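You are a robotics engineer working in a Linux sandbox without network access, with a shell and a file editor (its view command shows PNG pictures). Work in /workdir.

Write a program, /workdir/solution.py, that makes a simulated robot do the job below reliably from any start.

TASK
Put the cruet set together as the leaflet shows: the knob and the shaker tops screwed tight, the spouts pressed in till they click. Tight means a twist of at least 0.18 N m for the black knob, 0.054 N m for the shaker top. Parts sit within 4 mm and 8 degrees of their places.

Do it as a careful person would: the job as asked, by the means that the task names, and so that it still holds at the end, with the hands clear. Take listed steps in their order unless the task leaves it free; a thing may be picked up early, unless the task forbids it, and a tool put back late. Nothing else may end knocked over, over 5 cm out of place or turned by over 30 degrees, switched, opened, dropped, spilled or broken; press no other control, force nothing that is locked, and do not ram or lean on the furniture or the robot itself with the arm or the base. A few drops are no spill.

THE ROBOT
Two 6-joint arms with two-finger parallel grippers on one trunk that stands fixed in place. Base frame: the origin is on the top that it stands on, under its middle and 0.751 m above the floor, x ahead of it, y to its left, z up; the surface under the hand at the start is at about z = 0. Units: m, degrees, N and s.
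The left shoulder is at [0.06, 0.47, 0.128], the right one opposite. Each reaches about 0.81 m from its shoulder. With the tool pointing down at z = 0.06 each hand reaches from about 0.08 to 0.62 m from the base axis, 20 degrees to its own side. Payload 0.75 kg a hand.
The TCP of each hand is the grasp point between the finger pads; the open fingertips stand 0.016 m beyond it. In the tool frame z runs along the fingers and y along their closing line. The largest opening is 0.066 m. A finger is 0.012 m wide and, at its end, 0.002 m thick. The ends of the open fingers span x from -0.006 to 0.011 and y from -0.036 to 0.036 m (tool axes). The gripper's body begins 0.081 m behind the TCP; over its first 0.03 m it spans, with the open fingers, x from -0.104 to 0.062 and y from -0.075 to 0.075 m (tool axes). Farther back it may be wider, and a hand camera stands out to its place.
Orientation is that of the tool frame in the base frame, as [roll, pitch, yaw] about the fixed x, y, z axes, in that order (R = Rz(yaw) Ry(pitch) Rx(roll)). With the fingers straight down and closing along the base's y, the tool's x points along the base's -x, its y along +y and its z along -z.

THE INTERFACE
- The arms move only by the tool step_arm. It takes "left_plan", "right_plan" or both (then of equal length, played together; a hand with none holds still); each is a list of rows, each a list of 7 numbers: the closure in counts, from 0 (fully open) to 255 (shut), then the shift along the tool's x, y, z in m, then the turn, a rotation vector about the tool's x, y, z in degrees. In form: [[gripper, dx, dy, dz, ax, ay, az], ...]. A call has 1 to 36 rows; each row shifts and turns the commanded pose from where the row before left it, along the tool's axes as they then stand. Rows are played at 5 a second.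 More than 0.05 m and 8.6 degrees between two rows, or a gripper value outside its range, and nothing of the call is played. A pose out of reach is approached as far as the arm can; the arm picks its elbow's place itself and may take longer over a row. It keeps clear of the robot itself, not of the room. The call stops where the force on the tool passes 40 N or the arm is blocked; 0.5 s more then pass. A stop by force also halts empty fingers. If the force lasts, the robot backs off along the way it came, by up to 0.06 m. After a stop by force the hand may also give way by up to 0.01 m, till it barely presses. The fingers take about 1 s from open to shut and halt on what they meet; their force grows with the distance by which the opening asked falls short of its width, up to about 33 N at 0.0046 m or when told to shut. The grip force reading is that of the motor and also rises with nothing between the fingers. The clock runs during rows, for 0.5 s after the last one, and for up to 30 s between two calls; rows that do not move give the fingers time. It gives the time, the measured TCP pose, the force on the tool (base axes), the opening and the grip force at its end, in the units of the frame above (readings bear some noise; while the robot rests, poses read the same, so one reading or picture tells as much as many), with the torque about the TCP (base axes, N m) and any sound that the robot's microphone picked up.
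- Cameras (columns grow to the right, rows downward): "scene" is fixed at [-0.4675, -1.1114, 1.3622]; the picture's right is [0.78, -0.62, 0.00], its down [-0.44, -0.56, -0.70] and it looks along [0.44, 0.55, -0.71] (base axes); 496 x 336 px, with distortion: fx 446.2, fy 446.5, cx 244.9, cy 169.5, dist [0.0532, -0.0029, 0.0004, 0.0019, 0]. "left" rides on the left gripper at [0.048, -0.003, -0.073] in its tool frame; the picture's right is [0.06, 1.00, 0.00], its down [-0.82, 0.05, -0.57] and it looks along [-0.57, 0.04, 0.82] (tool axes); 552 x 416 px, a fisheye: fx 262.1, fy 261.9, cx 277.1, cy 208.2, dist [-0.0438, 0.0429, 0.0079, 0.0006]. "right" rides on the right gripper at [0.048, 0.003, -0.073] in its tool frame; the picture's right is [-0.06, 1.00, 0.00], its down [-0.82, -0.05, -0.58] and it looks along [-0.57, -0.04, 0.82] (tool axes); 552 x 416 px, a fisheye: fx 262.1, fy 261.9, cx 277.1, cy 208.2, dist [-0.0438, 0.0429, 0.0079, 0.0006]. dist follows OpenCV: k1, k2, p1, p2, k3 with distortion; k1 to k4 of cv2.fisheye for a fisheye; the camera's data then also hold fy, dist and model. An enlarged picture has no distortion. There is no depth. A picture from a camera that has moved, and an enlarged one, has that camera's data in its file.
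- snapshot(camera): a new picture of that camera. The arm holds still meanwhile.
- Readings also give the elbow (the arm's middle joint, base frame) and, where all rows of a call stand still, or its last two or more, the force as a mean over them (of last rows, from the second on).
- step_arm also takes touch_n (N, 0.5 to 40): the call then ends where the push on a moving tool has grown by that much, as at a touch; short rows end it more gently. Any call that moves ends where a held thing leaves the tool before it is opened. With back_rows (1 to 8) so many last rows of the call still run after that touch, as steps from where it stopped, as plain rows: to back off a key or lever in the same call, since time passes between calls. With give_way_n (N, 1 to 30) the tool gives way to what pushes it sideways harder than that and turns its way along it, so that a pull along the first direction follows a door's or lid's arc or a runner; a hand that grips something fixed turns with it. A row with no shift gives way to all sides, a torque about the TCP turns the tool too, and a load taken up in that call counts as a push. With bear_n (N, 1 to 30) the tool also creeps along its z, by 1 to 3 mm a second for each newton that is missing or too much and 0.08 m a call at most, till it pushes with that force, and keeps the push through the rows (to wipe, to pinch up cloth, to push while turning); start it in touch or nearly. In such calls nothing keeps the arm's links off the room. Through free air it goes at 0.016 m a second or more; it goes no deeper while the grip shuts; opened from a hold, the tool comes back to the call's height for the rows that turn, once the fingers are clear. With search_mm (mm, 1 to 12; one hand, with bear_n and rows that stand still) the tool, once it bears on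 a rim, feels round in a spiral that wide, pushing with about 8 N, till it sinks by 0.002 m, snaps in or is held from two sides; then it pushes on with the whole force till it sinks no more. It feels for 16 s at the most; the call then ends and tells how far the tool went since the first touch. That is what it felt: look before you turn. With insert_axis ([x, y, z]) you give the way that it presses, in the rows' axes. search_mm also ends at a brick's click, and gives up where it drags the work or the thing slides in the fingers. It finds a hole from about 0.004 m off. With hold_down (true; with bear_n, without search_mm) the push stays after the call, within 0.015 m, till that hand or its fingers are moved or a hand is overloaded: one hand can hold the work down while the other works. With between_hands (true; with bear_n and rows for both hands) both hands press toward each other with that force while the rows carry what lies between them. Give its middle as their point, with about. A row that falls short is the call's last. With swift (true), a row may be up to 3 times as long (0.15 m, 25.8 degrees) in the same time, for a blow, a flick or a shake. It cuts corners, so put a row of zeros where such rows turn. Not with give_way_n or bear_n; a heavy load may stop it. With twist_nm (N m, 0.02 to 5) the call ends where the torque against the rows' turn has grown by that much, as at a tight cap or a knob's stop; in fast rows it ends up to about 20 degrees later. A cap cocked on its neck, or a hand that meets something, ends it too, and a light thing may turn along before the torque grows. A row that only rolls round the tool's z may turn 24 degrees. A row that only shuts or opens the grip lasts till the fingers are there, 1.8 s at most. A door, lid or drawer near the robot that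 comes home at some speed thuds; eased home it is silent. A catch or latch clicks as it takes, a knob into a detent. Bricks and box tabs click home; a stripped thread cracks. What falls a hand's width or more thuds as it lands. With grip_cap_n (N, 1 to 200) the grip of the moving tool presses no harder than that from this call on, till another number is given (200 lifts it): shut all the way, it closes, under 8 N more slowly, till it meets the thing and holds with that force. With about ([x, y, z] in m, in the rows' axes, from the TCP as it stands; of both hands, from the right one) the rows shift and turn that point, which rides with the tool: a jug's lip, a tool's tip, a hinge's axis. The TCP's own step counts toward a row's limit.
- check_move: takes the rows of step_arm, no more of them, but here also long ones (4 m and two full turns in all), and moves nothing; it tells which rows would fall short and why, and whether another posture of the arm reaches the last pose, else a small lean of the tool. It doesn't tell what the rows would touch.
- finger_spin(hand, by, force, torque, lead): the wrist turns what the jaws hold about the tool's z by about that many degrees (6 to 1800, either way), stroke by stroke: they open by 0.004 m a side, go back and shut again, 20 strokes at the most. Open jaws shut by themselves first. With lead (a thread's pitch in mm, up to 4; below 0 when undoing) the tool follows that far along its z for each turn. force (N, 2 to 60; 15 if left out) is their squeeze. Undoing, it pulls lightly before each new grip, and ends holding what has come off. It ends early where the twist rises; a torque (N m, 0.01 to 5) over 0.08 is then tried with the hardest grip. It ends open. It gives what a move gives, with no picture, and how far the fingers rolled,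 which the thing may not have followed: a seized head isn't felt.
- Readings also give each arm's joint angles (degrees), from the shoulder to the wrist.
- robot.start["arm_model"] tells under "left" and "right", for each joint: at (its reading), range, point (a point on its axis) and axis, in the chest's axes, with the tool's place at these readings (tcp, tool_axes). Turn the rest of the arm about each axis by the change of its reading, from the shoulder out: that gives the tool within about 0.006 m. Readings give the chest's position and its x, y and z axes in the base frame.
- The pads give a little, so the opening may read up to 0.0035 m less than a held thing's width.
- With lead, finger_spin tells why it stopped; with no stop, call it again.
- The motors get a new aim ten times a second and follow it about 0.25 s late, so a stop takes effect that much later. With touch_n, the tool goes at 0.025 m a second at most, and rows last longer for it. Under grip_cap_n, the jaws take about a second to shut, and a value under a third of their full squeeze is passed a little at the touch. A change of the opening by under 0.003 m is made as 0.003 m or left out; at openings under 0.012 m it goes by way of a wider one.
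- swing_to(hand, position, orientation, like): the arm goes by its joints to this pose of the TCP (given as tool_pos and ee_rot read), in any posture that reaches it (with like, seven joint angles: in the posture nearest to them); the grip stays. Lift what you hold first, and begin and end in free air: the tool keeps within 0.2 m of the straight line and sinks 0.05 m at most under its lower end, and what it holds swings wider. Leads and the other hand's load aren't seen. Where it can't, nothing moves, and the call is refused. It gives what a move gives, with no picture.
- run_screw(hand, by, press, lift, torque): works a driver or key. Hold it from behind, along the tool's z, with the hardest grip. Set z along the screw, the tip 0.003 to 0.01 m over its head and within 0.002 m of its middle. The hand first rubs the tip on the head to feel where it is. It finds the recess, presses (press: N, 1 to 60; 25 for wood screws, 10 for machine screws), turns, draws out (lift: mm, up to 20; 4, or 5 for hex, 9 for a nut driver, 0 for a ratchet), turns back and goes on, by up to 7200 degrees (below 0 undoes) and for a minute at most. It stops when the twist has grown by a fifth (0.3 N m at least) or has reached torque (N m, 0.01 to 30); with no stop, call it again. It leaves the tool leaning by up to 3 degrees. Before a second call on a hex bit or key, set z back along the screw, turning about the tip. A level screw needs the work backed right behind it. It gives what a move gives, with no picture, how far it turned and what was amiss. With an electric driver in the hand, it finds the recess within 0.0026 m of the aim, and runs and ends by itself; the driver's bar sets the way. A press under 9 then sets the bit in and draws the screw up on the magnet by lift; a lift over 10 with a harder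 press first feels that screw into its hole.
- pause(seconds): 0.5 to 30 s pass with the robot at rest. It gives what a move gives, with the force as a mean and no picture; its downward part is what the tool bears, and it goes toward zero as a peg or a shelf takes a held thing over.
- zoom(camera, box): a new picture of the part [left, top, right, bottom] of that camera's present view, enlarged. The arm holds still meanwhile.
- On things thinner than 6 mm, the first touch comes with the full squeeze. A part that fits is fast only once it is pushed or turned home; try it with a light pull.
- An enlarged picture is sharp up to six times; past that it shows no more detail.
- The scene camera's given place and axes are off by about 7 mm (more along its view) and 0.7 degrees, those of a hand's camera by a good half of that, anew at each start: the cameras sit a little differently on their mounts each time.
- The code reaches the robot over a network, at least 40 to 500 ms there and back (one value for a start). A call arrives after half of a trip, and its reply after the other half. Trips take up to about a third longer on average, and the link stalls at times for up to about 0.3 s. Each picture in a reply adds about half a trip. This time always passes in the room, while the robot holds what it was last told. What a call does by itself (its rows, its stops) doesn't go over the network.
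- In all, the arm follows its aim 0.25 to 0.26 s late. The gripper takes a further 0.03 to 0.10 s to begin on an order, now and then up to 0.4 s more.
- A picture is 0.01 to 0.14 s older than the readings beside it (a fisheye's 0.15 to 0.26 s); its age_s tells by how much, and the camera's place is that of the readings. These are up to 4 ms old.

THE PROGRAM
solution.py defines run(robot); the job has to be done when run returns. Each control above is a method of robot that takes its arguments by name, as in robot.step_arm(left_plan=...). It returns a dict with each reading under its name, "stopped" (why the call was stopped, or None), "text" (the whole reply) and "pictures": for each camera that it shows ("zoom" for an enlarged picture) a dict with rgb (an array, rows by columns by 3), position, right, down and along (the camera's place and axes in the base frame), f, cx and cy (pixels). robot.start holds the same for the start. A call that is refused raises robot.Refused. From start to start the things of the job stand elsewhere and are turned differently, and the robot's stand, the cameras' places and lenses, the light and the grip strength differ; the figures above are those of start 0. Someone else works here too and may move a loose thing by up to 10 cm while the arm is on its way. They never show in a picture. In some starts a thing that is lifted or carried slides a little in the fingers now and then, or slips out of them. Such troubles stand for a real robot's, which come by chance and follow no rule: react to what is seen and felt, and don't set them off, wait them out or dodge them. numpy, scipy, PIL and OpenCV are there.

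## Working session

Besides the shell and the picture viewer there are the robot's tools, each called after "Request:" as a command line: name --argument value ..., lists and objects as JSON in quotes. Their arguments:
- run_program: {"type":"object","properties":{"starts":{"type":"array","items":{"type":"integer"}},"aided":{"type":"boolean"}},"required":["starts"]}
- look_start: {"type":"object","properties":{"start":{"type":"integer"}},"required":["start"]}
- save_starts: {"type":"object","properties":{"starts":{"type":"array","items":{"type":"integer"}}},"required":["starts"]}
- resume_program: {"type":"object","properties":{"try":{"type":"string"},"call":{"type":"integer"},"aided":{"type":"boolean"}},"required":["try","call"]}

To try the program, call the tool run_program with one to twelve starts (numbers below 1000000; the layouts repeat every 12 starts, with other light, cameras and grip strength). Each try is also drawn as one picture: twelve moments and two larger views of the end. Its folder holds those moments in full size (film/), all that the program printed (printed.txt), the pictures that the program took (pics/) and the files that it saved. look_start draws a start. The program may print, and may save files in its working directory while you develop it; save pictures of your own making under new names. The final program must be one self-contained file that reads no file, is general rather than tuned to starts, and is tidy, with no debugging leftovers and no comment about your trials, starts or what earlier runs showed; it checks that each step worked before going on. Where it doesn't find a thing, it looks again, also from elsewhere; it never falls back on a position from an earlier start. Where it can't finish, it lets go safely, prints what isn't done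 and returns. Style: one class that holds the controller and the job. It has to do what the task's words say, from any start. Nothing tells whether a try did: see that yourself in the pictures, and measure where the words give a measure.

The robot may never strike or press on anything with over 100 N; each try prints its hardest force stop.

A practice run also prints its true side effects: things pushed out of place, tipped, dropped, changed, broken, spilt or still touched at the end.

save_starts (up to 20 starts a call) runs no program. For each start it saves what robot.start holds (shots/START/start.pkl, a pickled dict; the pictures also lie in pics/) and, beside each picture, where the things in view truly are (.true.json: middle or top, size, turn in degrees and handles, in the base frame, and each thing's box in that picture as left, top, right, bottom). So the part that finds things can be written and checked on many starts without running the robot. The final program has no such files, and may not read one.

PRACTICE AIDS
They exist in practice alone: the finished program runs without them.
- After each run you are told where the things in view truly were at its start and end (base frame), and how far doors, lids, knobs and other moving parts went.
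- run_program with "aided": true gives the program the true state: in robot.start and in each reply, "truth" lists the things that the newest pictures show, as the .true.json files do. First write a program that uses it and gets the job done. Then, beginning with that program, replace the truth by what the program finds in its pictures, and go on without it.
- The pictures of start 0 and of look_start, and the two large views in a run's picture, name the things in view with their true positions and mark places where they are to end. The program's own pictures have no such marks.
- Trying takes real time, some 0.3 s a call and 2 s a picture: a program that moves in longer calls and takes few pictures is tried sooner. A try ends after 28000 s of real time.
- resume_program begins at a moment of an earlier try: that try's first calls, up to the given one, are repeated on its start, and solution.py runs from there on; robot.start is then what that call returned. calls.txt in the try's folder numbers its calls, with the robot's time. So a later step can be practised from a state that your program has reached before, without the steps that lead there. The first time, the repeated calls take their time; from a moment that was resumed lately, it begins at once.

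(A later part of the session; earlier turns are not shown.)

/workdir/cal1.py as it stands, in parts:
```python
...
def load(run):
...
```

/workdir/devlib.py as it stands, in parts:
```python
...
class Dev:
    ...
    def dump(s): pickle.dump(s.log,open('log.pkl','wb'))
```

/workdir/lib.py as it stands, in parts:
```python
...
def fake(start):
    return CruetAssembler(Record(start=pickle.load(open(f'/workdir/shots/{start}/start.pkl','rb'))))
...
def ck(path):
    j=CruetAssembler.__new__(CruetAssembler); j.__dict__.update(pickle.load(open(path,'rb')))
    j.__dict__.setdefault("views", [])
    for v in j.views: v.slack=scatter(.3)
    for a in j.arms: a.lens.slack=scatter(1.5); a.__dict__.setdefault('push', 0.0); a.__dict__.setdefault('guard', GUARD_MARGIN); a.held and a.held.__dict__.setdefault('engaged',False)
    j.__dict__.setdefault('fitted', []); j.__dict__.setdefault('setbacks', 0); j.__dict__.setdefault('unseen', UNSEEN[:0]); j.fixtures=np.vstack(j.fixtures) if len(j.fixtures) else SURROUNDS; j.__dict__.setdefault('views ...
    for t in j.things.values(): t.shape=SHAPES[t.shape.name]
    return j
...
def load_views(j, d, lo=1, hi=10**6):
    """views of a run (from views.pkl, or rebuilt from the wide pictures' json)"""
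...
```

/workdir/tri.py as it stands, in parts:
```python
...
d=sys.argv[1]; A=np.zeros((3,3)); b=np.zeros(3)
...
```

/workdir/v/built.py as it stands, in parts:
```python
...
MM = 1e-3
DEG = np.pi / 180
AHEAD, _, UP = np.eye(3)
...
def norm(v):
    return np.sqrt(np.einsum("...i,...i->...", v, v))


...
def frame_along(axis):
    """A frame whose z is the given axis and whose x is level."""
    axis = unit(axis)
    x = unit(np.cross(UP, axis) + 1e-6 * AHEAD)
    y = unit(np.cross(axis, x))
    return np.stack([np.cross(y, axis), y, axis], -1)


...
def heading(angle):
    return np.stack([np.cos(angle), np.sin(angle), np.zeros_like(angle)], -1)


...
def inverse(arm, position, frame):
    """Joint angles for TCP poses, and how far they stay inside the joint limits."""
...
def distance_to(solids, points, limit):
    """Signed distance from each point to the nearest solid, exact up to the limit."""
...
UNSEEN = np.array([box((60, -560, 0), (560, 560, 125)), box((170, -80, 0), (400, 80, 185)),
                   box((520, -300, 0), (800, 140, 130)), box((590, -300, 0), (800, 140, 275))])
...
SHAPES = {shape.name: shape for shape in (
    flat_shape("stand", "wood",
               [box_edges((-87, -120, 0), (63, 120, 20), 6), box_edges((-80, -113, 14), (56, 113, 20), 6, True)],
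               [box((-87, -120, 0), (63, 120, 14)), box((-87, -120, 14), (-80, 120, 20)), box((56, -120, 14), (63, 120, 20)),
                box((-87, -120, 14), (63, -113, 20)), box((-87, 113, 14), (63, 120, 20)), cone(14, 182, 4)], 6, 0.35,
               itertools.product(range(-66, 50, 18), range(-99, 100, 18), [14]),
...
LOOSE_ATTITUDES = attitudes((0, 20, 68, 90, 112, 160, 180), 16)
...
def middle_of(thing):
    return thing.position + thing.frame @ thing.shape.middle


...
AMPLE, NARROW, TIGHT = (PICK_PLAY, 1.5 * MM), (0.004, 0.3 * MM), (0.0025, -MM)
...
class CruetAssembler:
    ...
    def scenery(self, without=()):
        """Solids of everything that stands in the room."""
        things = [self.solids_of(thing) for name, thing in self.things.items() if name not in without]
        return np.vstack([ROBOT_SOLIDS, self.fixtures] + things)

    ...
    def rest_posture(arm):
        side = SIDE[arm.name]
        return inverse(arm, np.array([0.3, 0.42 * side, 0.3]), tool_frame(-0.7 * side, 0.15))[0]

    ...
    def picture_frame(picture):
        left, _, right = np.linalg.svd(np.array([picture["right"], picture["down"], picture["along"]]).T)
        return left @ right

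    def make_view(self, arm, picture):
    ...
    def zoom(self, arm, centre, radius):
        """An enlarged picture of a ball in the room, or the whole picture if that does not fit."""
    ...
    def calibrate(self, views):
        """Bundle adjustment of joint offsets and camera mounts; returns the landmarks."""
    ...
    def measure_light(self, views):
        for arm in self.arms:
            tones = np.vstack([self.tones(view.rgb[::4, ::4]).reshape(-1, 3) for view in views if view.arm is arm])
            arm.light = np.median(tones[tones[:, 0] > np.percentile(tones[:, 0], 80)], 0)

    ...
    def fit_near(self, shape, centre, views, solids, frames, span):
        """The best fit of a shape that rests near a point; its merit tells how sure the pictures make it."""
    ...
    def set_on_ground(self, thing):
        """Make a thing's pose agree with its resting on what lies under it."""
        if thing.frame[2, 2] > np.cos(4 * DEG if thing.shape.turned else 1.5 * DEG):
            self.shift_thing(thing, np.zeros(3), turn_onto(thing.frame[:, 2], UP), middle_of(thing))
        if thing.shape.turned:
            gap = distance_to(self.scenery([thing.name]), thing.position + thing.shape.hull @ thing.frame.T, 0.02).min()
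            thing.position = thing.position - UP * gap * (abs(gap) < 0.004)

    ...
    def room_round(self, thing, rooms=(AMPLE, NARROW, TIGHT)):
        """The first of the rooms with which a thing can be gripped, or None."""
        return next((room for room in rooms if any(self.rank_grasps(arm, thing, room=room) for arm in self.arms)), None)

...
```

View /workdir/v/t.jpg

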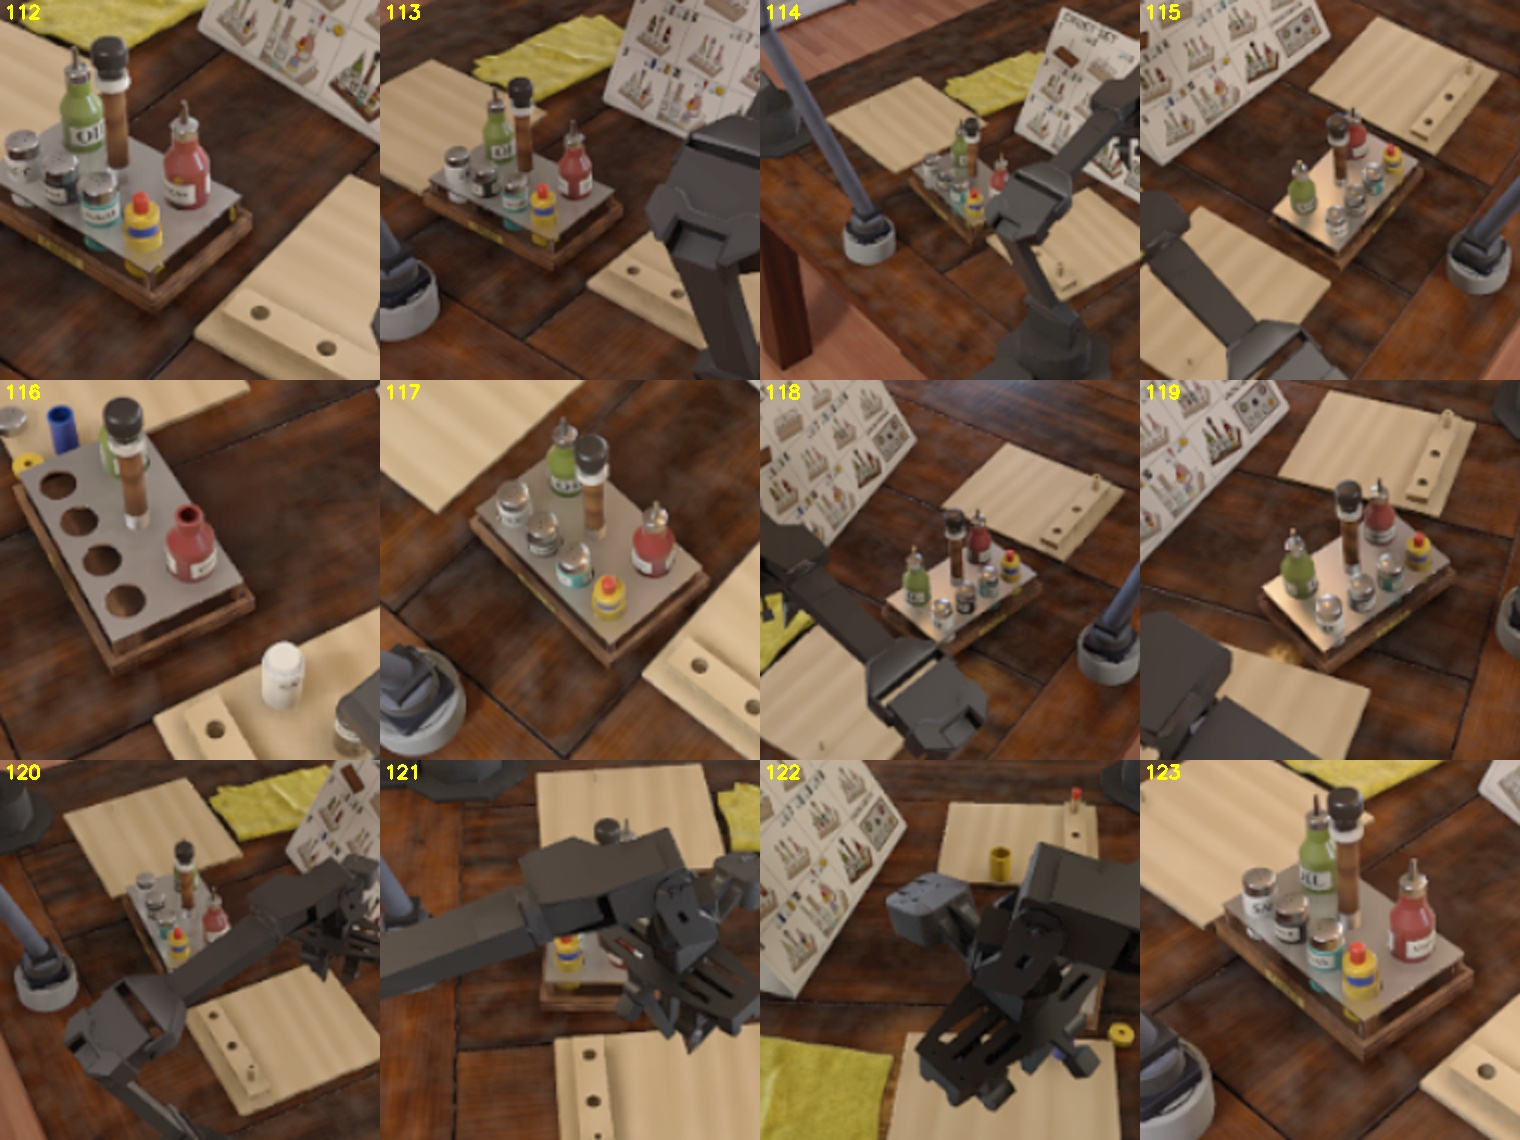

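```bash
cd /workdir; cat > t_116.py <<'EOF'
from lib import *
j=fake(0); j.unseen=UNSEEN[:0]
for a in j.arms: a.reading=j.rest_posture(a)
sh=SHAPES[sys.argv[1]]
def lying(c,yaw):
    fr=frame_along(heading(yaw*DEG)); p=np.r_[c,0]-fr@sh.middle*[1,1,0]-UP*(sh.hull@fr[2]).min()
    return Record(name='x',shape=sh,position=p,frame=fr)
for y in np.arange(-0.34,-0.05,0.03):
    line=''
    for x in np.arange(-0.09,0.13,0.035):
        s=''
        for yaw in range(0,360,45):
            t=lying((x,y),yaw); j.things={'x':t}
            r=j.room_round(t); s+={AMPLE:'A',NARROW:'n',TIGHT:'t',None:'.'}[r]
        line+=' '+s
    print('%.2f'%y,line,flush=True)
EOF
time python3 t_116.py spout; tail -30 runs/061_start116/calls.txt | cut -c1-150; ls runs/061_start116/pics | sort -n | grep zoom.png | tail -12
```

```text
-0.34  ..A...A. ..A...A. AAA.nAA. AAAAAAAA AAAAAAAA AAAAAAAA AAAAAAAA
-0.31  AAAAAAAA AAAAAAAA AAAAAAAA AAAAAAAA AAAAAAAA AAAAAAAA AAAAAAAA
-0.28  AAAAAAAA AAAAAAAA AAAAAAAA AAAAAAAA AAAAAAAA AAAAAAAA AAAAAAAA
-0.25  AAAAAAAA AAAAAAAA AAAAAAAA AAAAAAAA AAAAAAAA AAAAAAAA AAAAAAAA
-0.22  AAAAAAAA AAAAAAAA AAAAAAAA AAAAAAAA AAAAAAAA AAAAAAAA AAAAAAAA
-0.19  AAAAAAAA AAAAAAAA AAAAAAAA AAAAAAAA AAAAAAAA AAAAAAAA AAAAAAAA
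-0.16  AAAAAAAA AAAAAAAA AAAAAAAA AAAAAAAA AAAAAAAA AAAAAAAA AAAAAAAA
-0.13  AAAAAAAA AAAAAAAA AAAAAAAA AAAAAAAA AAAAAAAA AAAAAAAA AAAAAAAA
-0.10  AAAAAAAA AAAAAAAA AAAAAAAA AAAAAAAA AAAAAAAA AAAAAAAA AAAAAAAA
-0.07  AAAAAAAA AAAAAAAA AAAAAAAA AAAAAAAA AAAAAAAA AAAAAAAA AAAAAAAA
1555 4008.9 s snapshot
1556 4015.3 s step_arm
1557 4015.4 s snapshot
1558 4020.8 s step_arm
1559 4020.9 s snapshot
1560 4023.1 s step_arm
1561 4023.2 s snapshot
1562 4027.9 s step_arm
1563 4042.8 s step_arm
1564 4044.2 s step_arm
1565 4044.3 s zoom
1566 4051.7 s step_arm
1567 4051.8 s zoom
1568 4056.2 s step_arm
1569 4056.2 s zoom
1570 4063.8 s step_arm
1571 4063.9 s zoom
1572 4068.1 s step_arm
1573 4068.2 s zoom
1574 4077.3 s step_arm
1575 4078.8 s step_arm
1576 4078.8 s zoom
1577 4087.6 s step_arm
1578 4089.2 s step_arm
1579 4089.3 s zoom
1580 4096.9 s pause
1581 4099.5 s step_arm
1582 4106.7 s step_arm
1583 4114.9 s step_arm
1584 4116.1 s step_arm
1607_zoom.png
1609_zoom.png
1611_zoom.png
1613_zoom.png
1615_zoom.png
1641_zoom.png
1643_zoom.png
1645_zoom.png
1647_zoom.png
1649_zoom.png
1652_zoom.png
1655_zoom.png
real	2m17.399s
user	2m12.130s
sys	0m5.178s
```

```bash
cd /workdir; cat src/d_survey.py src/c_where.py
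```

```text
    def look_round(self, arm, poses, jitter):
        """Wide pictures of an arm's half of the table from all round."""
        views = []
        for pose in poses[arm.name]:
            *position, yaw, lean = pose + jitter * self.random.normal(0, (0.02, 0.02, 0.005, 12, 4))
            goal, slack = inverse(arm, np.array(position), tool_frame(yaw * DEG, lean * DEG))
            if slack > 0 and self.clearance(arm, goal, self.moving_balls(arm), self.obstacles(arm)) > 0.015:
                self.travel(arm, goal, 0.035)
                views.append(self.snapshot(arm))
        self.rest(arm, 0.035)
        return views

    def missing(self, names=LARGE_THINGS + SMALL_THINGS):
        return [name for name in names if name not in self.things]

    def take_stock(self, names, views, area, sure):
        """Find things in pictures, group by group, each in what those before it leave unexplained; then look on the rack too."""
        refuted, grey = [], [name for name in SMALL_THINGS if "metal" in shape_of(name).tints]
        for group, known in ((LARGE_THINGS + ("set",), ()), (set(SMALL_THINGS) - set(grey), ("rack",)),
                             (SMALL_THINGS, ("rack",) + SMALL_THINGS), (SMALL_THINGS, SMALL_THINGS)):
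            if wanted := [name for name in self.missing(names) if name in group]:
                known = [name for name in known if name in self.things]
                self.find_things(wanted, self.table_grid(views, area, known), sure, refuted)
            self.unseen = self.blanket(names)

    def blanket(self, names):
        """What the arms keep out of while some things may be anywhere."""
        lost = self.missing(names)
        return UNSEEN[:bool(lost) + bool({"stand", "set"} & set(lost))]

    def survey(self):
        """Photograph the table from all round, calibrate both arms on the pictures and find what is there."""
        for arm in self.arms:
            start = self.joints(arm)
            self.follow(arm, self.joint_path(arm, [start, self.shifted(arm, start, 0.06 * UP)], 0.03))
            self.lose_anchor(arm)
        self.rest(self.arms[1], 0.035)
        views = [view for arm in self.arms for view in self.look_round(arm, SURVEY, 0)]
        marks = self.calibrate(views)
        self.measure_light(views)
        self.fixtures, self.unseen = np.vstack([SURROUNDS, self.find_leaflet(marks, views)]), UNSEEN[:2]
        self.find_boards(self.table_grid(views))
        self.take_stock(self.missing(), views, WORK_AREA, SURE)
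        self.search_for(self.missing(), self.arms[::-1])

    def forget_moved(self, views):
        """Strike off the loose things that new pictures no longer show where they were; returns them by name."""
        moved = {}
        for name in [name for name in SMALL_THINGS if name in self.things and name not in self.fitted]:
            thing, solids = self.things[name], self.scenery([name])
            best = self.best_views(views, middle_of(thing), solids, 4)
            if len(best) > 2 and norm(best[1].centre - thing.position) < 0.4 and not self.holder_of(thing):
                fit = self.refine(thing, best, solids, 2 * MM, belief(3, 5))
                if self.judge(fit, best, solids) < 2 * DOUBTFUL and fit.support < 0.5:
                    moved[name] = self.things.pop(name)
        return moved

    def search_for(self, names, arms):
        """Look round with one arm after the other until the things are found; both keep high meanwhile.

        Other things that have left their places are searched for too, and stay obstacles there if they are not found.
        """
        views, moved = [], {}
        try:
            for (poses, area), arm in itertools.product(((SURVEY, WORK_AREA), (OUTSKIRTS, WHOLE_TABLE)), arms):
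                if self.missing(names + list(moved)) and not arm.held:
                    self.withdraw(arm.other)
                    self.withdraw(arm)
                    self.unseen = self.blanket(names)
                    views += self.look_round(arm, poses, 1)
                    moved.update(self.forget_moved(views))
                    self.take_stock(list(dict.fromkeys(names + self.missing(self.to_do()))), views, area, 1.0)
        finally:
            self.things, self.unseen = {**moved, **self.things}, UNSEEN[:0]

    # ------------------------------------------------------------------ finding things

    def measure_light(self, views):
        for arm in self.arms:
            tones = np.vstack([self.tones(view.rgb[::4, ::4]).reshape(-1, 3) for view in views if view.arm is arm])
            arm.light = np.median(tones[tones[:, 0] > np.percentile(tones[:, 0], 80)], 0)

    def best_views(self, views, centre, solids, count, radius=0.015):
        """The nearest pictures that show a place, from different sides if possible."""
        if not views:
            return []
        points = centre + radius * np.vstack([heading(np.arange(5) * 0.4 * np.pi), UP])
        worth = np.array([self.unblocked(view, points, solids).mean() ** 2 / norm(centre - view.centre) for view in views])
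        sights, chosen = unit([view.centre - centre for view in views]), []
        while len(chosen) < count and worth.max() > 0.2:
            best = worth.argmax()
            chosen.append(views[best])
            worth *= 1 - 0.5 * np.exp(-(angle_between(sights, sights[best]) / (25 * DEG)) ** 2)
            worth[best] = 0
        return chosen

    def tint_share(self, thing, views, solids):
        """How well the pictures show a shape's colours on its surface, and other colours round it."""
        shape, sums = thing.shape, np.full((2, 2), [0.0, 1e-9])
        points, normals = thing.position + shape.skin[:, :3] @ thing.frame.T, shape.skin[:, 3:6] @ thing.frame.T
        for view in views:
            facing = dot(unit(view.centre - points), normals)
            shown = facing > 0.25
            shown[shown] = self.unblocked(view, points[shown], solids)
            if shown.any():
                around = heading(np.arange(12) * np.pi / 6) @ frame_along(middle_of(thing) - view.centre).T
                girth = ((points - middle_of(thing)) @ around.T).max(0)[:, None] + 0.007
                both = np.vstack([points[shown], middle_of(thing) + around * girth])
                tones = self.tones(self.sample(view.rgb, project(view, both)[None])[0])
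                match = np.array([self.tint_match(view, tones, tint) for tint in shape.tints])
                area = (facing * shape.skin[:, 6])[shown]
                sums[0] += np.choose(shape.skin[shown, 7].astype(int), match[:, :-12]) @ area, area.sum()
                sums[1] += match[-1, -12:].mean(), 1
        inside, outside = sums[:, 0] / sums[:, 1]
        return max(inside - 0.6 * outside * (shape.turned and shape.tints[-1] != "metal"), 0)

    @staticmethod
    def silhouette(view, solids):
        """A mask of the pixels that small solids cover."""
        mask = np.zeros(view.rgb.shape[:2], np.uint8)
        for solid in solids:
            rim = heading(np.arange(16) * np.pi / 8)
            points = np.vstack([np.sign(rim) * solid[12:15] + rim * radius + end * solid[14] * UP
                                for end, radius in zip((-1, 1), solid[15:])]) @ solid[3:12].reshape(3, 3).T + solid[:3]
            if (unit(points - view.centre) @ view.frame[:, 2] > 0.2).all():
                cv2.fillConvexPoly(mask, cv2.convexHull(np.int32(project(view, points))), 1)
        return cv2.dilate(mask, np.ones((5, 5), np.uint8))

    def table_grid(self, views, area=WORK_AREA, known=()):
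        """A grid over the table, with the colour that each picture shows at each point unless a known thing explains it."""
        points = np.stack(np.meshgrid(np.arange(*area[:2], GRID_STEP), np.arange(*area[2:], GRID_STEP),
                                      GRID_LEVELS, indexing="ij"), -1)
        known, seen = np.vstack([ROBOT_SOLIDS[3:]] + [self.solids_of(self.things[name]) for name in known]), []
        for view in views:
            coarse = points[1::3, 1::3, 1:2]
            clear = self.unblocked(view, coarse.reshape(-1, 3), ROBOT_SOLIDS[1:]).reshape(coarse.shape[:3])
            clear = np.pad(np.kron(clear, np.ones((3, 3, 1), np.float32)), ((0, 2), (0, 2), (0, 0)))
            weight = ndimage.minimum_filter(clear, (3, 3, 1))[:len(points), :points.shape[1]]
            weight = np.float32(weight / norm(points - view.centre) ** 2 * (norm(points - view.centre) < 0.6))
            pixels = project(view, points).reshape(len(points), -1, 2)
            weight *= self.sample(self.silhouette(view, known), pixels).reshape(weight.shape) == 0
            seen.append((view, weight, self.sample(view.rgb, pixels).reshape(points.shape)[weight > 0]))
        return Record(points=points, seen=seen, votes={})

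    def tint_votes(self, grid, tint):
        """For each grid point, how much the pictures agree that it has a colour."""
        if tint not in grid.votes:
            total, weights = np.zeros((2,) + grid.points.shape[:3], np.float32)
            for view, weight, colours in grid.seen:
                total[weight > 0] += weight[weight > 0] * self.tint_match(view, self.tones(colours), tint)
                weights += weight
            grid.votes[tint] = total / (weights + 12)
        return grid.votes[tint]

    def find_boards(self, grid):
        """The two boards show as light rectangles on the dark table; their outlines tell which is which."""
        light = np.minimum(self.tint_votes(grid, "board")[..., 0], 0.5) - 0.3
        marks = np.arange(-40, 41) * GRID_STEP
        cells = np.stack(np.meshgrid(marks, marks, [0.005], indexing="ij"), -1)[:, :, 0]
        frames, fits = turn_about(2, np.arange(0, 180, 1.5) * DEG), {}
        for name in BOARDS:
            shape, fits[name] = SHAPES[name], []
            masks = [np.clip(0.5 - solid_distance(shape.solids[0], cells @ frame) / GRID_STEP, 0, 1) for frame in frames]
            scores = np.array([cv2.filter2D(light, -1, mask, borderType=cv2.BORDER_CONSTANT) for mask in masks])
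            for _ in BOARDS:
                k, *cell = np.unravel_index(scores.argmax(), scores.shape)
                centre = grid.points[tuple(cell)][0] * [1, 1, 0]
                views = self.best_views([entry[0] for entry in grid.seen], centre + 0.01 * UP, ROBOT_SOLIDS, 7, 0.1)
                guesses = [Record(shape=shape, position=centre, frame=frame)
                           for frame in frames[k] @ turn_about(2, np.arange(4) * np.pi / 2)]
                fits[name].append(max((self.refine(guess, views, ROBOT_SOLIDS, 0.004, LEVEL, 0.025) for guess in guesses),
                                      key=lambda fit: fit.support))
                scores[:, norm(grid.points[:, :, 0] - centre) < 0.25] = -np.inf
        pairs = [pair for pair in itertools.product(*fits.values()) if norm(pair[0].position - pair[1].position) > 0.15]
        for name, fit in zip(BOARDS, max(pairs, key=lambda pair: pair[0].support + pair[1].support)):
            fit.name, self.things[name] = name, fit

    def standing_out(self, grid, tint, height, inside, gap):
        """For each grid point, how much more of a tint a footprint shows than the band round it, on any side."""
        votes = self.tint_votes(grid, tint)[..., abs(GRID_LEVELS - 0.005 - height).argmin()]
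        band = abs(gap - 0.012) < 0.006
        sides = [band & (FOOTPRINT @ way > 0.7 * norm(FOOTPRINT)) for way in heading(np.arange(6) * np.pi / 3)]
        own, *around = (cv2.filter2D(votes, -1, np.float32(mask / mask.sum()), borderType=cv2.BORDER_REPLICATE)
                        for mask in [inside] + sides)
        return own - 0.35 * np.mean(around, 0) - 0.45 * np.max(around, 0)

    def footprint_scores(self, shape, grid):
        """For each way in which a shape may rest, a score for each grid point and the height of the shape's middle."""
        if not shape.turned:
            votes = self.tint_votes(grid, shape.tints[0])[..., abs(GRID_LEVELS - 0.005 - shape.skin[0, 2]).argmin()]
            votes = votes * (distance_to(self.fixtures, grid.points[:, :, 0], 0.02) > 0.015)
            return [ndimage.gaussian_filter(votes, 0.3 * shape.reach / GRID_STEP)], [shape.middle[2]]
        size, lying = shape.solids[:, 15:].max(), []
        floors, gap = np.array([0, SOCKET_FLOOR - 0.005][:1 + (shape.name == "dipper")]), norm(FOOTPRINT) - size
        scores = [self.standing_out(grid, shape.tints[-1], floor + shape.skin[:, 2].mean(), gap < 0, gap) for floor in floors]
        for frame in attitudes([90], 15):
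            local = FOOTPRINT @ frame + shape.middle
            gap = distance_to(shape.solids, local, 0.03)
            masks = [(gap < MM) & (abs(local[..., 2:] - shape.skin[shape.skin[:, 7] == k, 2]).min(-1) < GRID_STEP)
                     for k in range(len(shape.tints))]
            lying.append(sum(self.standing_out(grid, tint, size, mask, gap) * mask.sum()
                             for tint, mask in zip(shape.tints, masks)) / np.sum(masks))
        return scores + [np.max(lying, 0)], np.r_[floors + shape.middle[2], size]

    def proposals(self, shape, grid):
        """Likely places of a shape's middle, the best first."""
        scores, middles = self.footprint_scores(shape, grid)
        points = grid.points[None, :, :, 0] * [1, 1, 0] + np.multiply.outer(middles, UP)[:, None, None] + 0.005 * UP
        fixed = np.vstack([ROBOT_SOLIDS[1:], self.fixtures])
        scores = np.array(scores) * (distance_to(fixed, points * [1, 1, 0.5], 0.02) > 0.015)
        if shape.turned:
            scores *= distance_to(self.scenery(BOARDS), points, 0.004) > 0.002
        while scores.max() > 0.03:
            best = np.unravel_index(scores.argmax(), scores.shape)
            yield points[best]
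            near = norm(points - points[best]) < max(0.6 * shape.reach, 0.02)
            scores[near] *= 0.75
            scores[best[0], near[best[0]]] = 0

    def fit_near(self, shape, centre, views, solids, frames, span):
        """The best fit of a shape that rests near a point; its merit tells how sure the pictures make it."""
        views = self.best_views(views, centre, solids, 5 if shape.turned else 7, 0.5 * shape.reach)
        if not views:
            return None
        levels = np.arange(-0.001, max(centre[2] * shape.turned, 0.025), 0.002)
        around = np.multiply.outer((0.3, 1), shape.reach * heading(np.arange(8) * np.pi / 4))
        columns = centre * [1, 1, 0] + around.reshape(-1, 1, 3)
        ground = ((distance_to(solids, columns + levels[:, None] * UP, 0.001) < 0) * (levels + 0.001)).max(1)
        fits = [self.refine(guess, views, solids, 1.1 * shape.spacing, LOOSE if shape.turned else LEVEL)
                for guess in self.search(shape, centre, views, frames, span, solids, (ground.min(), ground.max()))]
        best = max(fits, key=lambda fit: self.judge(fit, views, solids))
        if shape.turned:
            other = Record(shape=shape, position=best.position, frame=best.frame)
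            self.turn_over(other)
            other = self.refine(other, views, solids, 1.1 * shape.spacing)
            self.judge(other, views, solids)
            best, other = sorted((best, other), key=lambda fit: -self.evidence(fit, views))
            best.lead = self.evidence(best, views) - self.evidence(other, views)
        elif 0.25 < best.support < 0.6:
            askew = self.refine(best, views, solids, 1.1 * shape.spacing)
            if self.judge(askew, views, solids) > 1.2 * best.merit:
                best = askew
        return best

    @staticmethod
    def evidence(fit, views):
        """What speaks for a fit against its reverse; in enlarged pictures edges found count for it, edges missed against it."""
        found, expected, _ = [view.dist is None for view in views] @ fit.tally
        return 60 * fit.merit + found - 0.66 * expected

    def judge(self, fit, views, solids):
        """Give a fit its merit, by outline, colour and contact with the ground."""
        shape = fit.shape
        gap = distance_to(solids, fit.position + shape.edges[:, :3] @ fit.frame.T, 0.02).min()
        gap = max(abs(gap), self.overlap(fit, solids)) * shape.turned
        coverage = min(1.0, fit.sightings / min(2.5, 0.7 * len(views)))
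        fit.merit = fit.support * np.sqrt(self.tint_share(fit, views, solids) * coverage) / (1 + (gap / 0.007) ** 2)
        return fit.merit

    @staticmethod
    def convinces(fit):
        """Whether a fit to close pictures surely shows its thing; a clear outline makes up for a dull colour."""
        return fit.merit > (0.27 if fit.support > 0.6 else 0.35) or fit.support > TOLD_BY_OUTLINE.get(fit.shape.name, 1)

    @staticmethod
    def overlap(thing, solids):
        """How deep a thing reaches into solids."""
        balls = thing.shape.balls
        return (balls[:, 3] - distance_to(solids, thing.position + balls[:, :3] @ thing.frame.T, 0.02)).max()

    def candidates(self, shape, wanted, grid, sure):
        """Fits of a shape at the likeliest places, until enough of them are sure."""
        views, solids, found = [entry[0] for entry in grid.seen], self.scenery(), []
        frames = LOOSE_ATTITUDES if shape.turned else turn_about(2, np.arange(0, 360, 4) * DEG)
        for place in itertools.islice(self.proposals(shape, grid), 6 + 3 * wanted if shape.turned else 4):
            if any(fit.merit > SURE and norm(middle_of(fit) - place) < shape.reach for fit in found):
                continue
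            fit = self.fit_near(shape, place, views, solids, frames, max(0.011, 0.4 * shape.reach))
            found += [fit] if fit else []
            if sum(fit.merit > sure for fit in found) >= wanted + (shape.name in ("spout", "top")):
                break
        return found

    def find_things(self, names, grid, sure, refuted):
        """Look for things in a grid's pictures; the best fits take their places first, unsure ones after a close look."""
        shapes = [shape_of(name).name for name in names]
        fits = [fit for kind in dict.fromkeys(shapes) for fit in self.candidates(SHAPES[kind], shapes.count(kind), grid, sure)]
        for fit in sorted(fits, key=lambda fit: -fit.merit):
            fit.name = next((name for name in names if shape_of(name) is fit.shape and name not in self.things), None)
            tried = [norm(middle_of(fit) - place) for shape, place in refuted if shape is fit.shape]
            if fit.name and fit.merit > DOUBTFUL and len(tried) < 4 and min(tried, default=1) > 0.008 \
                    and self.overlap(fit, self.scenery()) < 0.007:
                self.things[fit.name] = fit
                if fit.merit < sure and not self.inspect(fit):
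                    refuted.append((fit.shape, middle_of(self.things.pop(fit.name))))

    def find_leaflet(self, marks, views):
        """A solid for the leaning leaflet and the room behind it, from the landmarks on its face and its bright paper."""
        marks = marks[(marks[:, 2] > 0.02) & (marks[:, 0] > 0.42) & (norm(marks[:, :2]) < 0.9)]
        frames = turn_about(2, np.arange(-45, 46) * DEG) @ turn_about(1, LEAFLET_LEAN)
        depths = marks @ frames[:, :, 0].T
        level = abs(depths[:, None] - depths) < 0.003
        if len(marks) == 0 or level.sum(1).max() < 8:
            return UNSEEN[2:]
        mark, k = np.unravel_index(level.sum(1).argmax(), depths.shape)
        face = marks[level[mark, :, k]] @ frames[k] / MM
        depth, across = np.median(face[:, 0]), np.median(face[:, 1]) + np.arange(-450, 451, 5)
        foot = depth * np.tan(LEAFLET_LEAN)
        strip = np.array(list(itertools.product([depth], across, foot + np.arange(15, 120, 15)))) * MM @ frames[k].T
        paper = np.zeros(len(strip))
        for view in views:
            bright = self.tones(self.sample(view.rgb, project(view, strip)[None])[0])[:, 0] - view.arm.light[0] > -0.6
            paper += (bright - 0.6) * self.unblocked(view, strip, ROBOT_SOLIDS)
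        fill = np.convolve(np.sign(paper).reshape(len(across), -1).sum(1), np.ones(LEAFLET_WIDTH // 5), "same")
        middles = across[fill > fill.max() - 10]
        solid = box((depth - 2, middles.min() - LEAFLET_WIDTH / 2 - 5, foot),
                    (depth + 200, middles.max() + LEAFLET_WIDTH / 2 + 5, foot + 315))
        return placed_solids([solid], np.zeros(3), frames[k])
```

```bash
cd /workdir; cat pm.py tri.py; python3 - <<'EOF'
import json,glob,os,numpy as np
T=np.array([-0.056,-0.286,0.012])
for p in sorted(glob.glob('runs/061_start116/pics/*zoom.json'),key=lambda p:int(os.path.basename(p).split('_')[0])):
    c=json.load(open(p)); d=T-np.array(c['position']); 
    u=d@c['right']/(d@c['along'])*c['f']+c['cx']; v=d@c['down']/(d@c['along'])*c['f']+c['cy']
    if d@c['along']>0 and abs(u-c['cx'])<150 and abs(v-c['cy'])<150: print(os.path.basename(p),np.round(c['position'],3),round(u),round(v))
EOF
```

```text
# pm.py RUNDIR lo-hi[,lo-hi] [regex] [size] [cols] -> v/t.jpg : montage of the pictures a try took
import sys,glob,cv2,numpy as np,re
d=sys.argv[1]; rs=[(list(map(int,r.split('-')))*2)[:2] for r in sys.argv[2].split(',')]
rx=sys.argv[3] if len(sys.argv)>3 else 'zoom'; s=int(sys.argv[4]) if len(sys.argv)>4 else 200; n=int(sys.argv[5]) if len(sys.argv)>5 else 7
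fs=sorted(glob.glob(f'/workdir/runs/{d}/pics/*.png'),key=lambda f:int(f.split('/')[-1].split('_')[0])); ims=[]
for f in fs:
    b=f.split('/')[-1]; k=int(b.split('_')[0])
    if any(lo<=k<=hi for lo,hi in rs) and re.search(rx,b):
        im=cv2.resize(cv2.imread(f),(s,s),interpolation=cv2.INTER_AREA); im=(255*(im/255.)**.7).astype(np.uint8)
        cv2.putText(im,b[:-4],(2,12),0,.45,(0,255,255),1); ims.append(im)
n=min(n,len(ims)); ims+=[0*ims[0]]*(-len(ims)%n)
cv2.imwrite('/workdir/v/t.jpg',np.vstack([np.hstack(ims[i:i+n]) for i in range(0,len(ims),n)]))
import sys,json,numpy as np
d=sys.argv[1]; A=np.zeros((3,3)); b=np.zeros(3)
for a in sys.argv[2:]:
    n,*uv=a.split(':'); u,v=map(float,uv or (276,276))
    j=json.load(open(f'/workdir/runs/{d}/pics/{int(n):03d}_zoom.json'))
    r=np.array(j['along'])+(u-j['cx'])/j['f']*np.array(j['right'])+(v-j['cy'])/j['f']*np.array(j['down']); r/=np.linalg.norm(r)
    P=np.eye(3)-np.outer(r,r); A+=P; b+=P@j['position']
print(np.linalg.solve(A,b).round(3))
078_zoom.json [0.555 0.291 0.23 ] 577 1091
180_zoom.json [0.332 0.225 0.298] 216 347
182_zoom.json [0.497 0.461 0.21 ] 412 464
229_zoom.json [0.355 0.215 0.254] 420 330
320_zoom.json [0.28  0.076 0.297] 99 432
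754_zoom.json [-0.178 -0.275  0.142] 264 440
837_zoom.json [0.121 0.336 0.21 ] 386 1054
965_zoom.json [0.235 0.251 0.273] 217 485
1234_zoom.json [ 0.014 -0.205  0.118] 155 340
1251_zoom.json [0.372 0.199 0.282] 289 354
1388_zoom.json [0.405 0.17  0.286] 244 333
1523_zoom.json [0.334 0.21  0.307] 287 446
```

```bash
cd /workdir; python3 - <<'EOF'
import json,glob,os,numpy as np
T=np.array([-0.056,-0.286,0.012]); L=[]
for p in sorted(glob.glob('runs/061_start116/pics/*zoom.json'),key=lambda p:int(os.path.basename(p).split('_')[0])):
    c=json.load(open(p)); d=T-np.array(c['position']); 
    u=d@c['right']/(d@c['along'])*c['f']+c['cx']; v=d@c['down']/(d@c['along'])*c['f']+c['cy']
    if d@c['along']>0 and abs(u-276)<150 and abs(v-276)<150 and np.linalg.norm(d)<.4: print(os.path.basename(p),np.round(c['position'],3),round(u),round(v)); L.append(os.path.basename(p).split('_')[0])
os.system('python3 pm.py 061_start116 %s zoom 220 6'%','.join(L))
EOF
```

```text
627_zoom.json [ 0.004 -0.192  0.126] 258 294
629_zoom.json [-0.19  -0.195  0.132] 342 318
752_zoom.json [-0.074 -0.176  0.119] 173 395
756_zoom.json [-0.006 -0.329  0.266] 225 316
793_zoom.json [-0.007 -0.188  0.112] 220 295
795_zoom.json [-0.208 -0.206  0.126] 321 247
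797_zoom.json [ 0.072 -0.325  0.262] 219 270
903_zoom.json [-0.161 -0.202  0.105] 206 189
948_zoom.json [-0.078 -0.172  0.102] 296 240
1194_zoom.json [-0.169 -0.214  0.117] 355 222
1232_zoom.json [-0.158 -0.198  0.104] 351 226
1234_zoom.json [ 0.014 -0.205  0.118] 155 340
1339_zoom.json [-0.076 -0.172  0.109] 171 319
1370_zoom.json [-0.059 -0.176  0.114] 246 326
1372_zoom.json [-0.221 -0.287  0.115] 279 393
1464_zoom.json [-0.016 -0.19   0.107] 175 352
1501_zoom.json [-0.129 -0.185  0.116] 409 310
1603_zoom.json [-0.034 -0.176  0.11 ] 200 331
1641_zoom.json [-0.024 -0.17   0.099] 176 131
```

View /workdir/v/t.jpg

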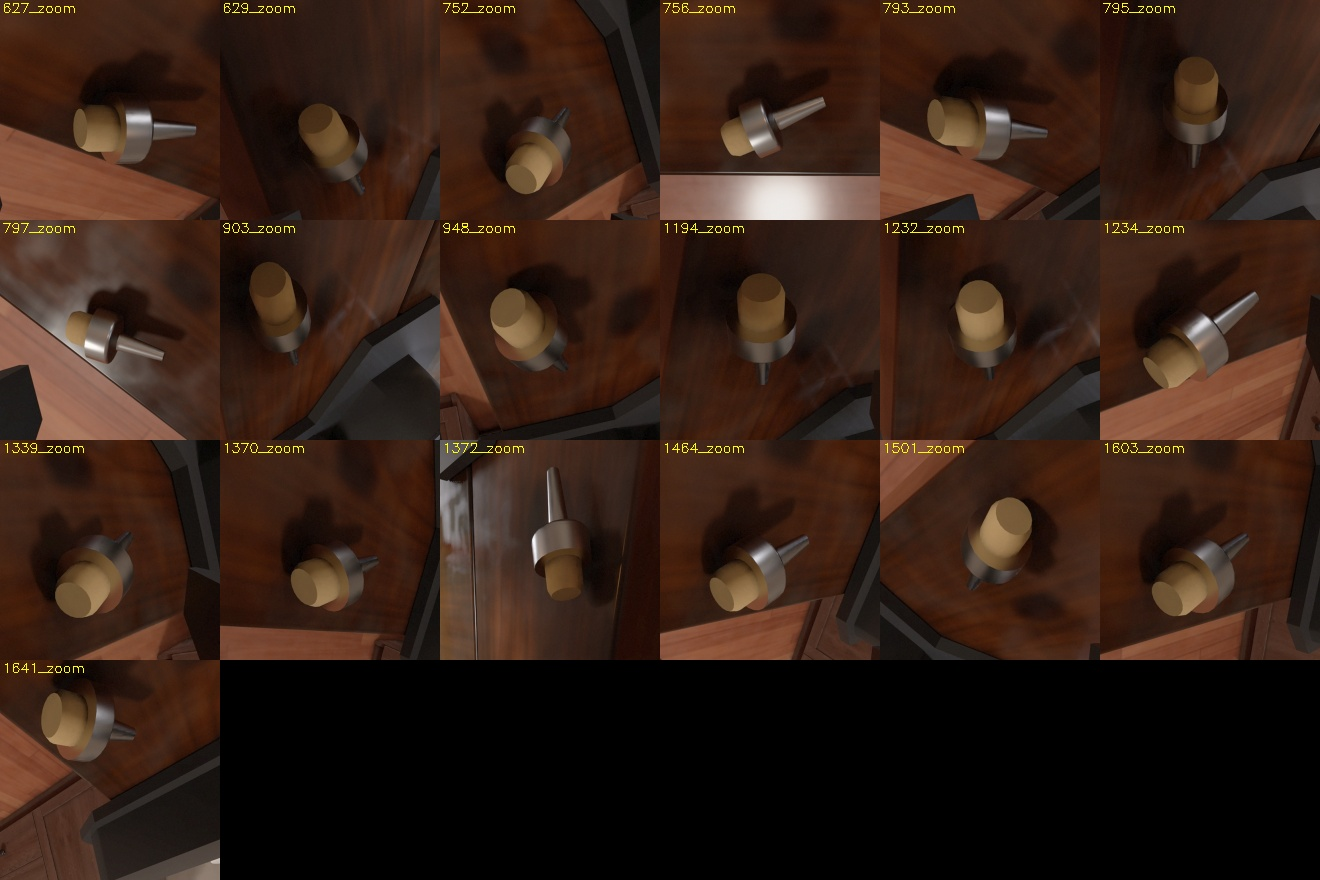

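```bash
cd /workdir; python3 tri.py 061_start116 627 629 752 756 793 795 797; python3 tri.py 061_start116 627:490:328 629:350:480 752:315:275 756:412:252 793:418:333 795:235:418 797:408:340;  python3 tri.py 061_start116 627:200:325 629:247:298 752:200:450 793:140:305 795:240:170; python3 pm.py 061_start116 600-626 right 440 3
```

```text
[-0.052 -0.294  0.008]
[-0.048 -0.326  0.007]
[-0.067 -0.283  0.006]
```

View /workdir/v/t.jpg

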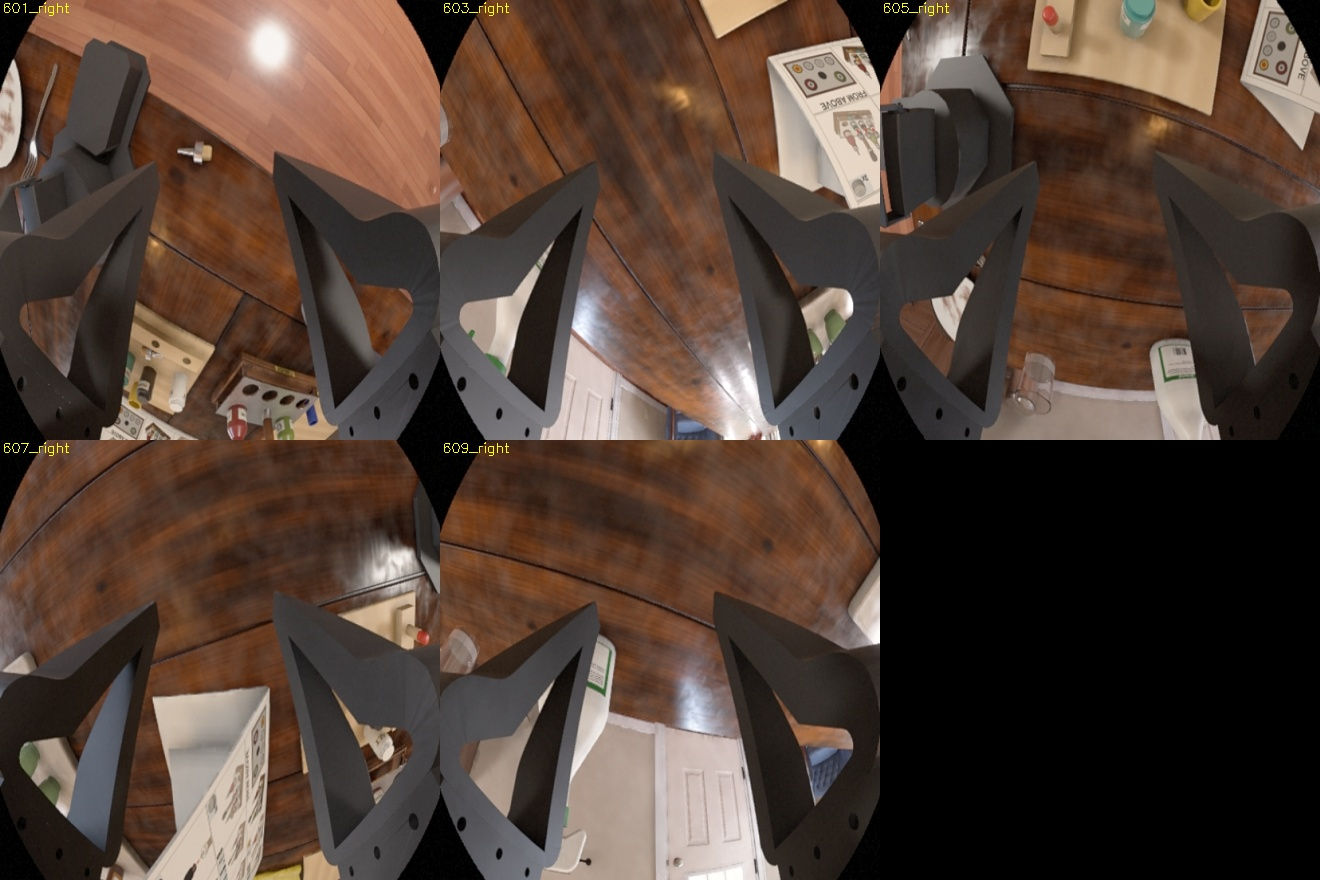

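```bash
cd /workdir; cat runs/061_start116/pics/627_zoom.json | tr -d ' \n'; echo; cat >> lib.py <<'EOF'
def one_view(j,d,n,hand,opening=.066):
    p=glob.glob(f'/workdir/runs/{d}/pics/{n:03d}_*.json')[0]; pic=json.load(open(p)); pic['rgb']=cv2.imread(p[:-4]+'png')[:,:,::-1].copy()
    a=j.arms[hand=='right']; fr=j.picture_frame(pic)@a.mount[1].T; a.reading=inverse(a.nominal,pic['position']-fr@a.mount[0],fr)[0]; a.opening=opening
    v=j.make_view(a,pic); v.call=n; return v
def replayed(d):
    c=f'/workdir/v/cal_{d}.pkl'
    if not os.path.exists(c):
        j=fake(0); V=load_views(j,'/workdir/runs/'+d,1,60)[:18]; j.calibrate(V); j.measure_light(V); j.unseen=UNSEEN[:0]
        for a in j.arms: a.reading=j.rest_posture(a)
        pickle.dump({k:v for k,v in vars(j).items() if k!='robot'},open(c,'wb'))
    return ck(c)
EOF
cat > t_116b.py <<'EOF'
from lib import *
d='061_start116'; j=replayed(d); print([a.errors[:6]/DEG for a in j.arms])
sh=SHAPES['spout']
for pair in [(627,629),(752,756),(793,795,797),(1232,1234),(1370,1372)]:
    V=[one_view(j,d,n,'right') for n in pair]; j.things={}
    f=j.fit_near(sh,np.array([-.055,-.29,.012]),V,j.scenery(),LOOSE_ATTITUDES,0.011); f.name='spout 1'; j.things={f.name:f}
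    f.frame=frame_along(f.frame[:,2])
    print(pair,middle_of(f)/MM,f.frame[:,2],f.merit,f.support,'gap',distance_to(j.scenery([f.name]),f.position+sh.hull@f.frame.T,.02).min()/MM); j.set_on_ground(f); print(j.room_round(f))
EOF
python3 t_116b.py
```

```text
{"position":[0.0038,-0.1922,0.1257],"right":[0.6244,-0.6998,0.3469],"down":[-0.57,-0.1045,0.8149],"along":[-0.5341,-0.7066,-0.4642],"f":1111.5,"cx":340.5,"cy":652.6,"age_s":0.156}
[array([-0.53,  0.48, -0.2 ,  1.69, -0.57,  0.69]), array([-0.79,  0.22, -0.33,  2.54,  0.32, -2.78])]
(627, 629) [ -57.11 -297.19   14.3 ] [ 0.96  0.28 -0.01] 0.11367777861356972 0.32657216093133934 gap 1.8234772945979194
(0.006, 0.0015)
(752, 756) [ -61.25 -297.58   12.49] [ 1.    0.01 -0.02] 0.1577506167326553 0.3144512125434994 gap 0.03159746743996994
(0.006, 0.0015)
(793, 795, 797) [ -59.14 -295.57   17.65] [0.9  0.27 0.35] 0.1361601187663994 0.3258368387633772 gap 1.787682679905478
(0.006, 0.0015)
(1232, 1234) [ -61.76 -300.2     8.56] [ 0.92 -0.07 -0.39] 0.11997211227207213 0.3608199777530697 gap -3.150343895905461
(0.006, 0.0015)
(1370, 1372) [ -61.94 -301.37   10.25] [-0.96  0.26  0.06] 0.06207880138846332 0.26836934457426365 gap -2.9404732916950143
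(0.006, 0.0015)
```

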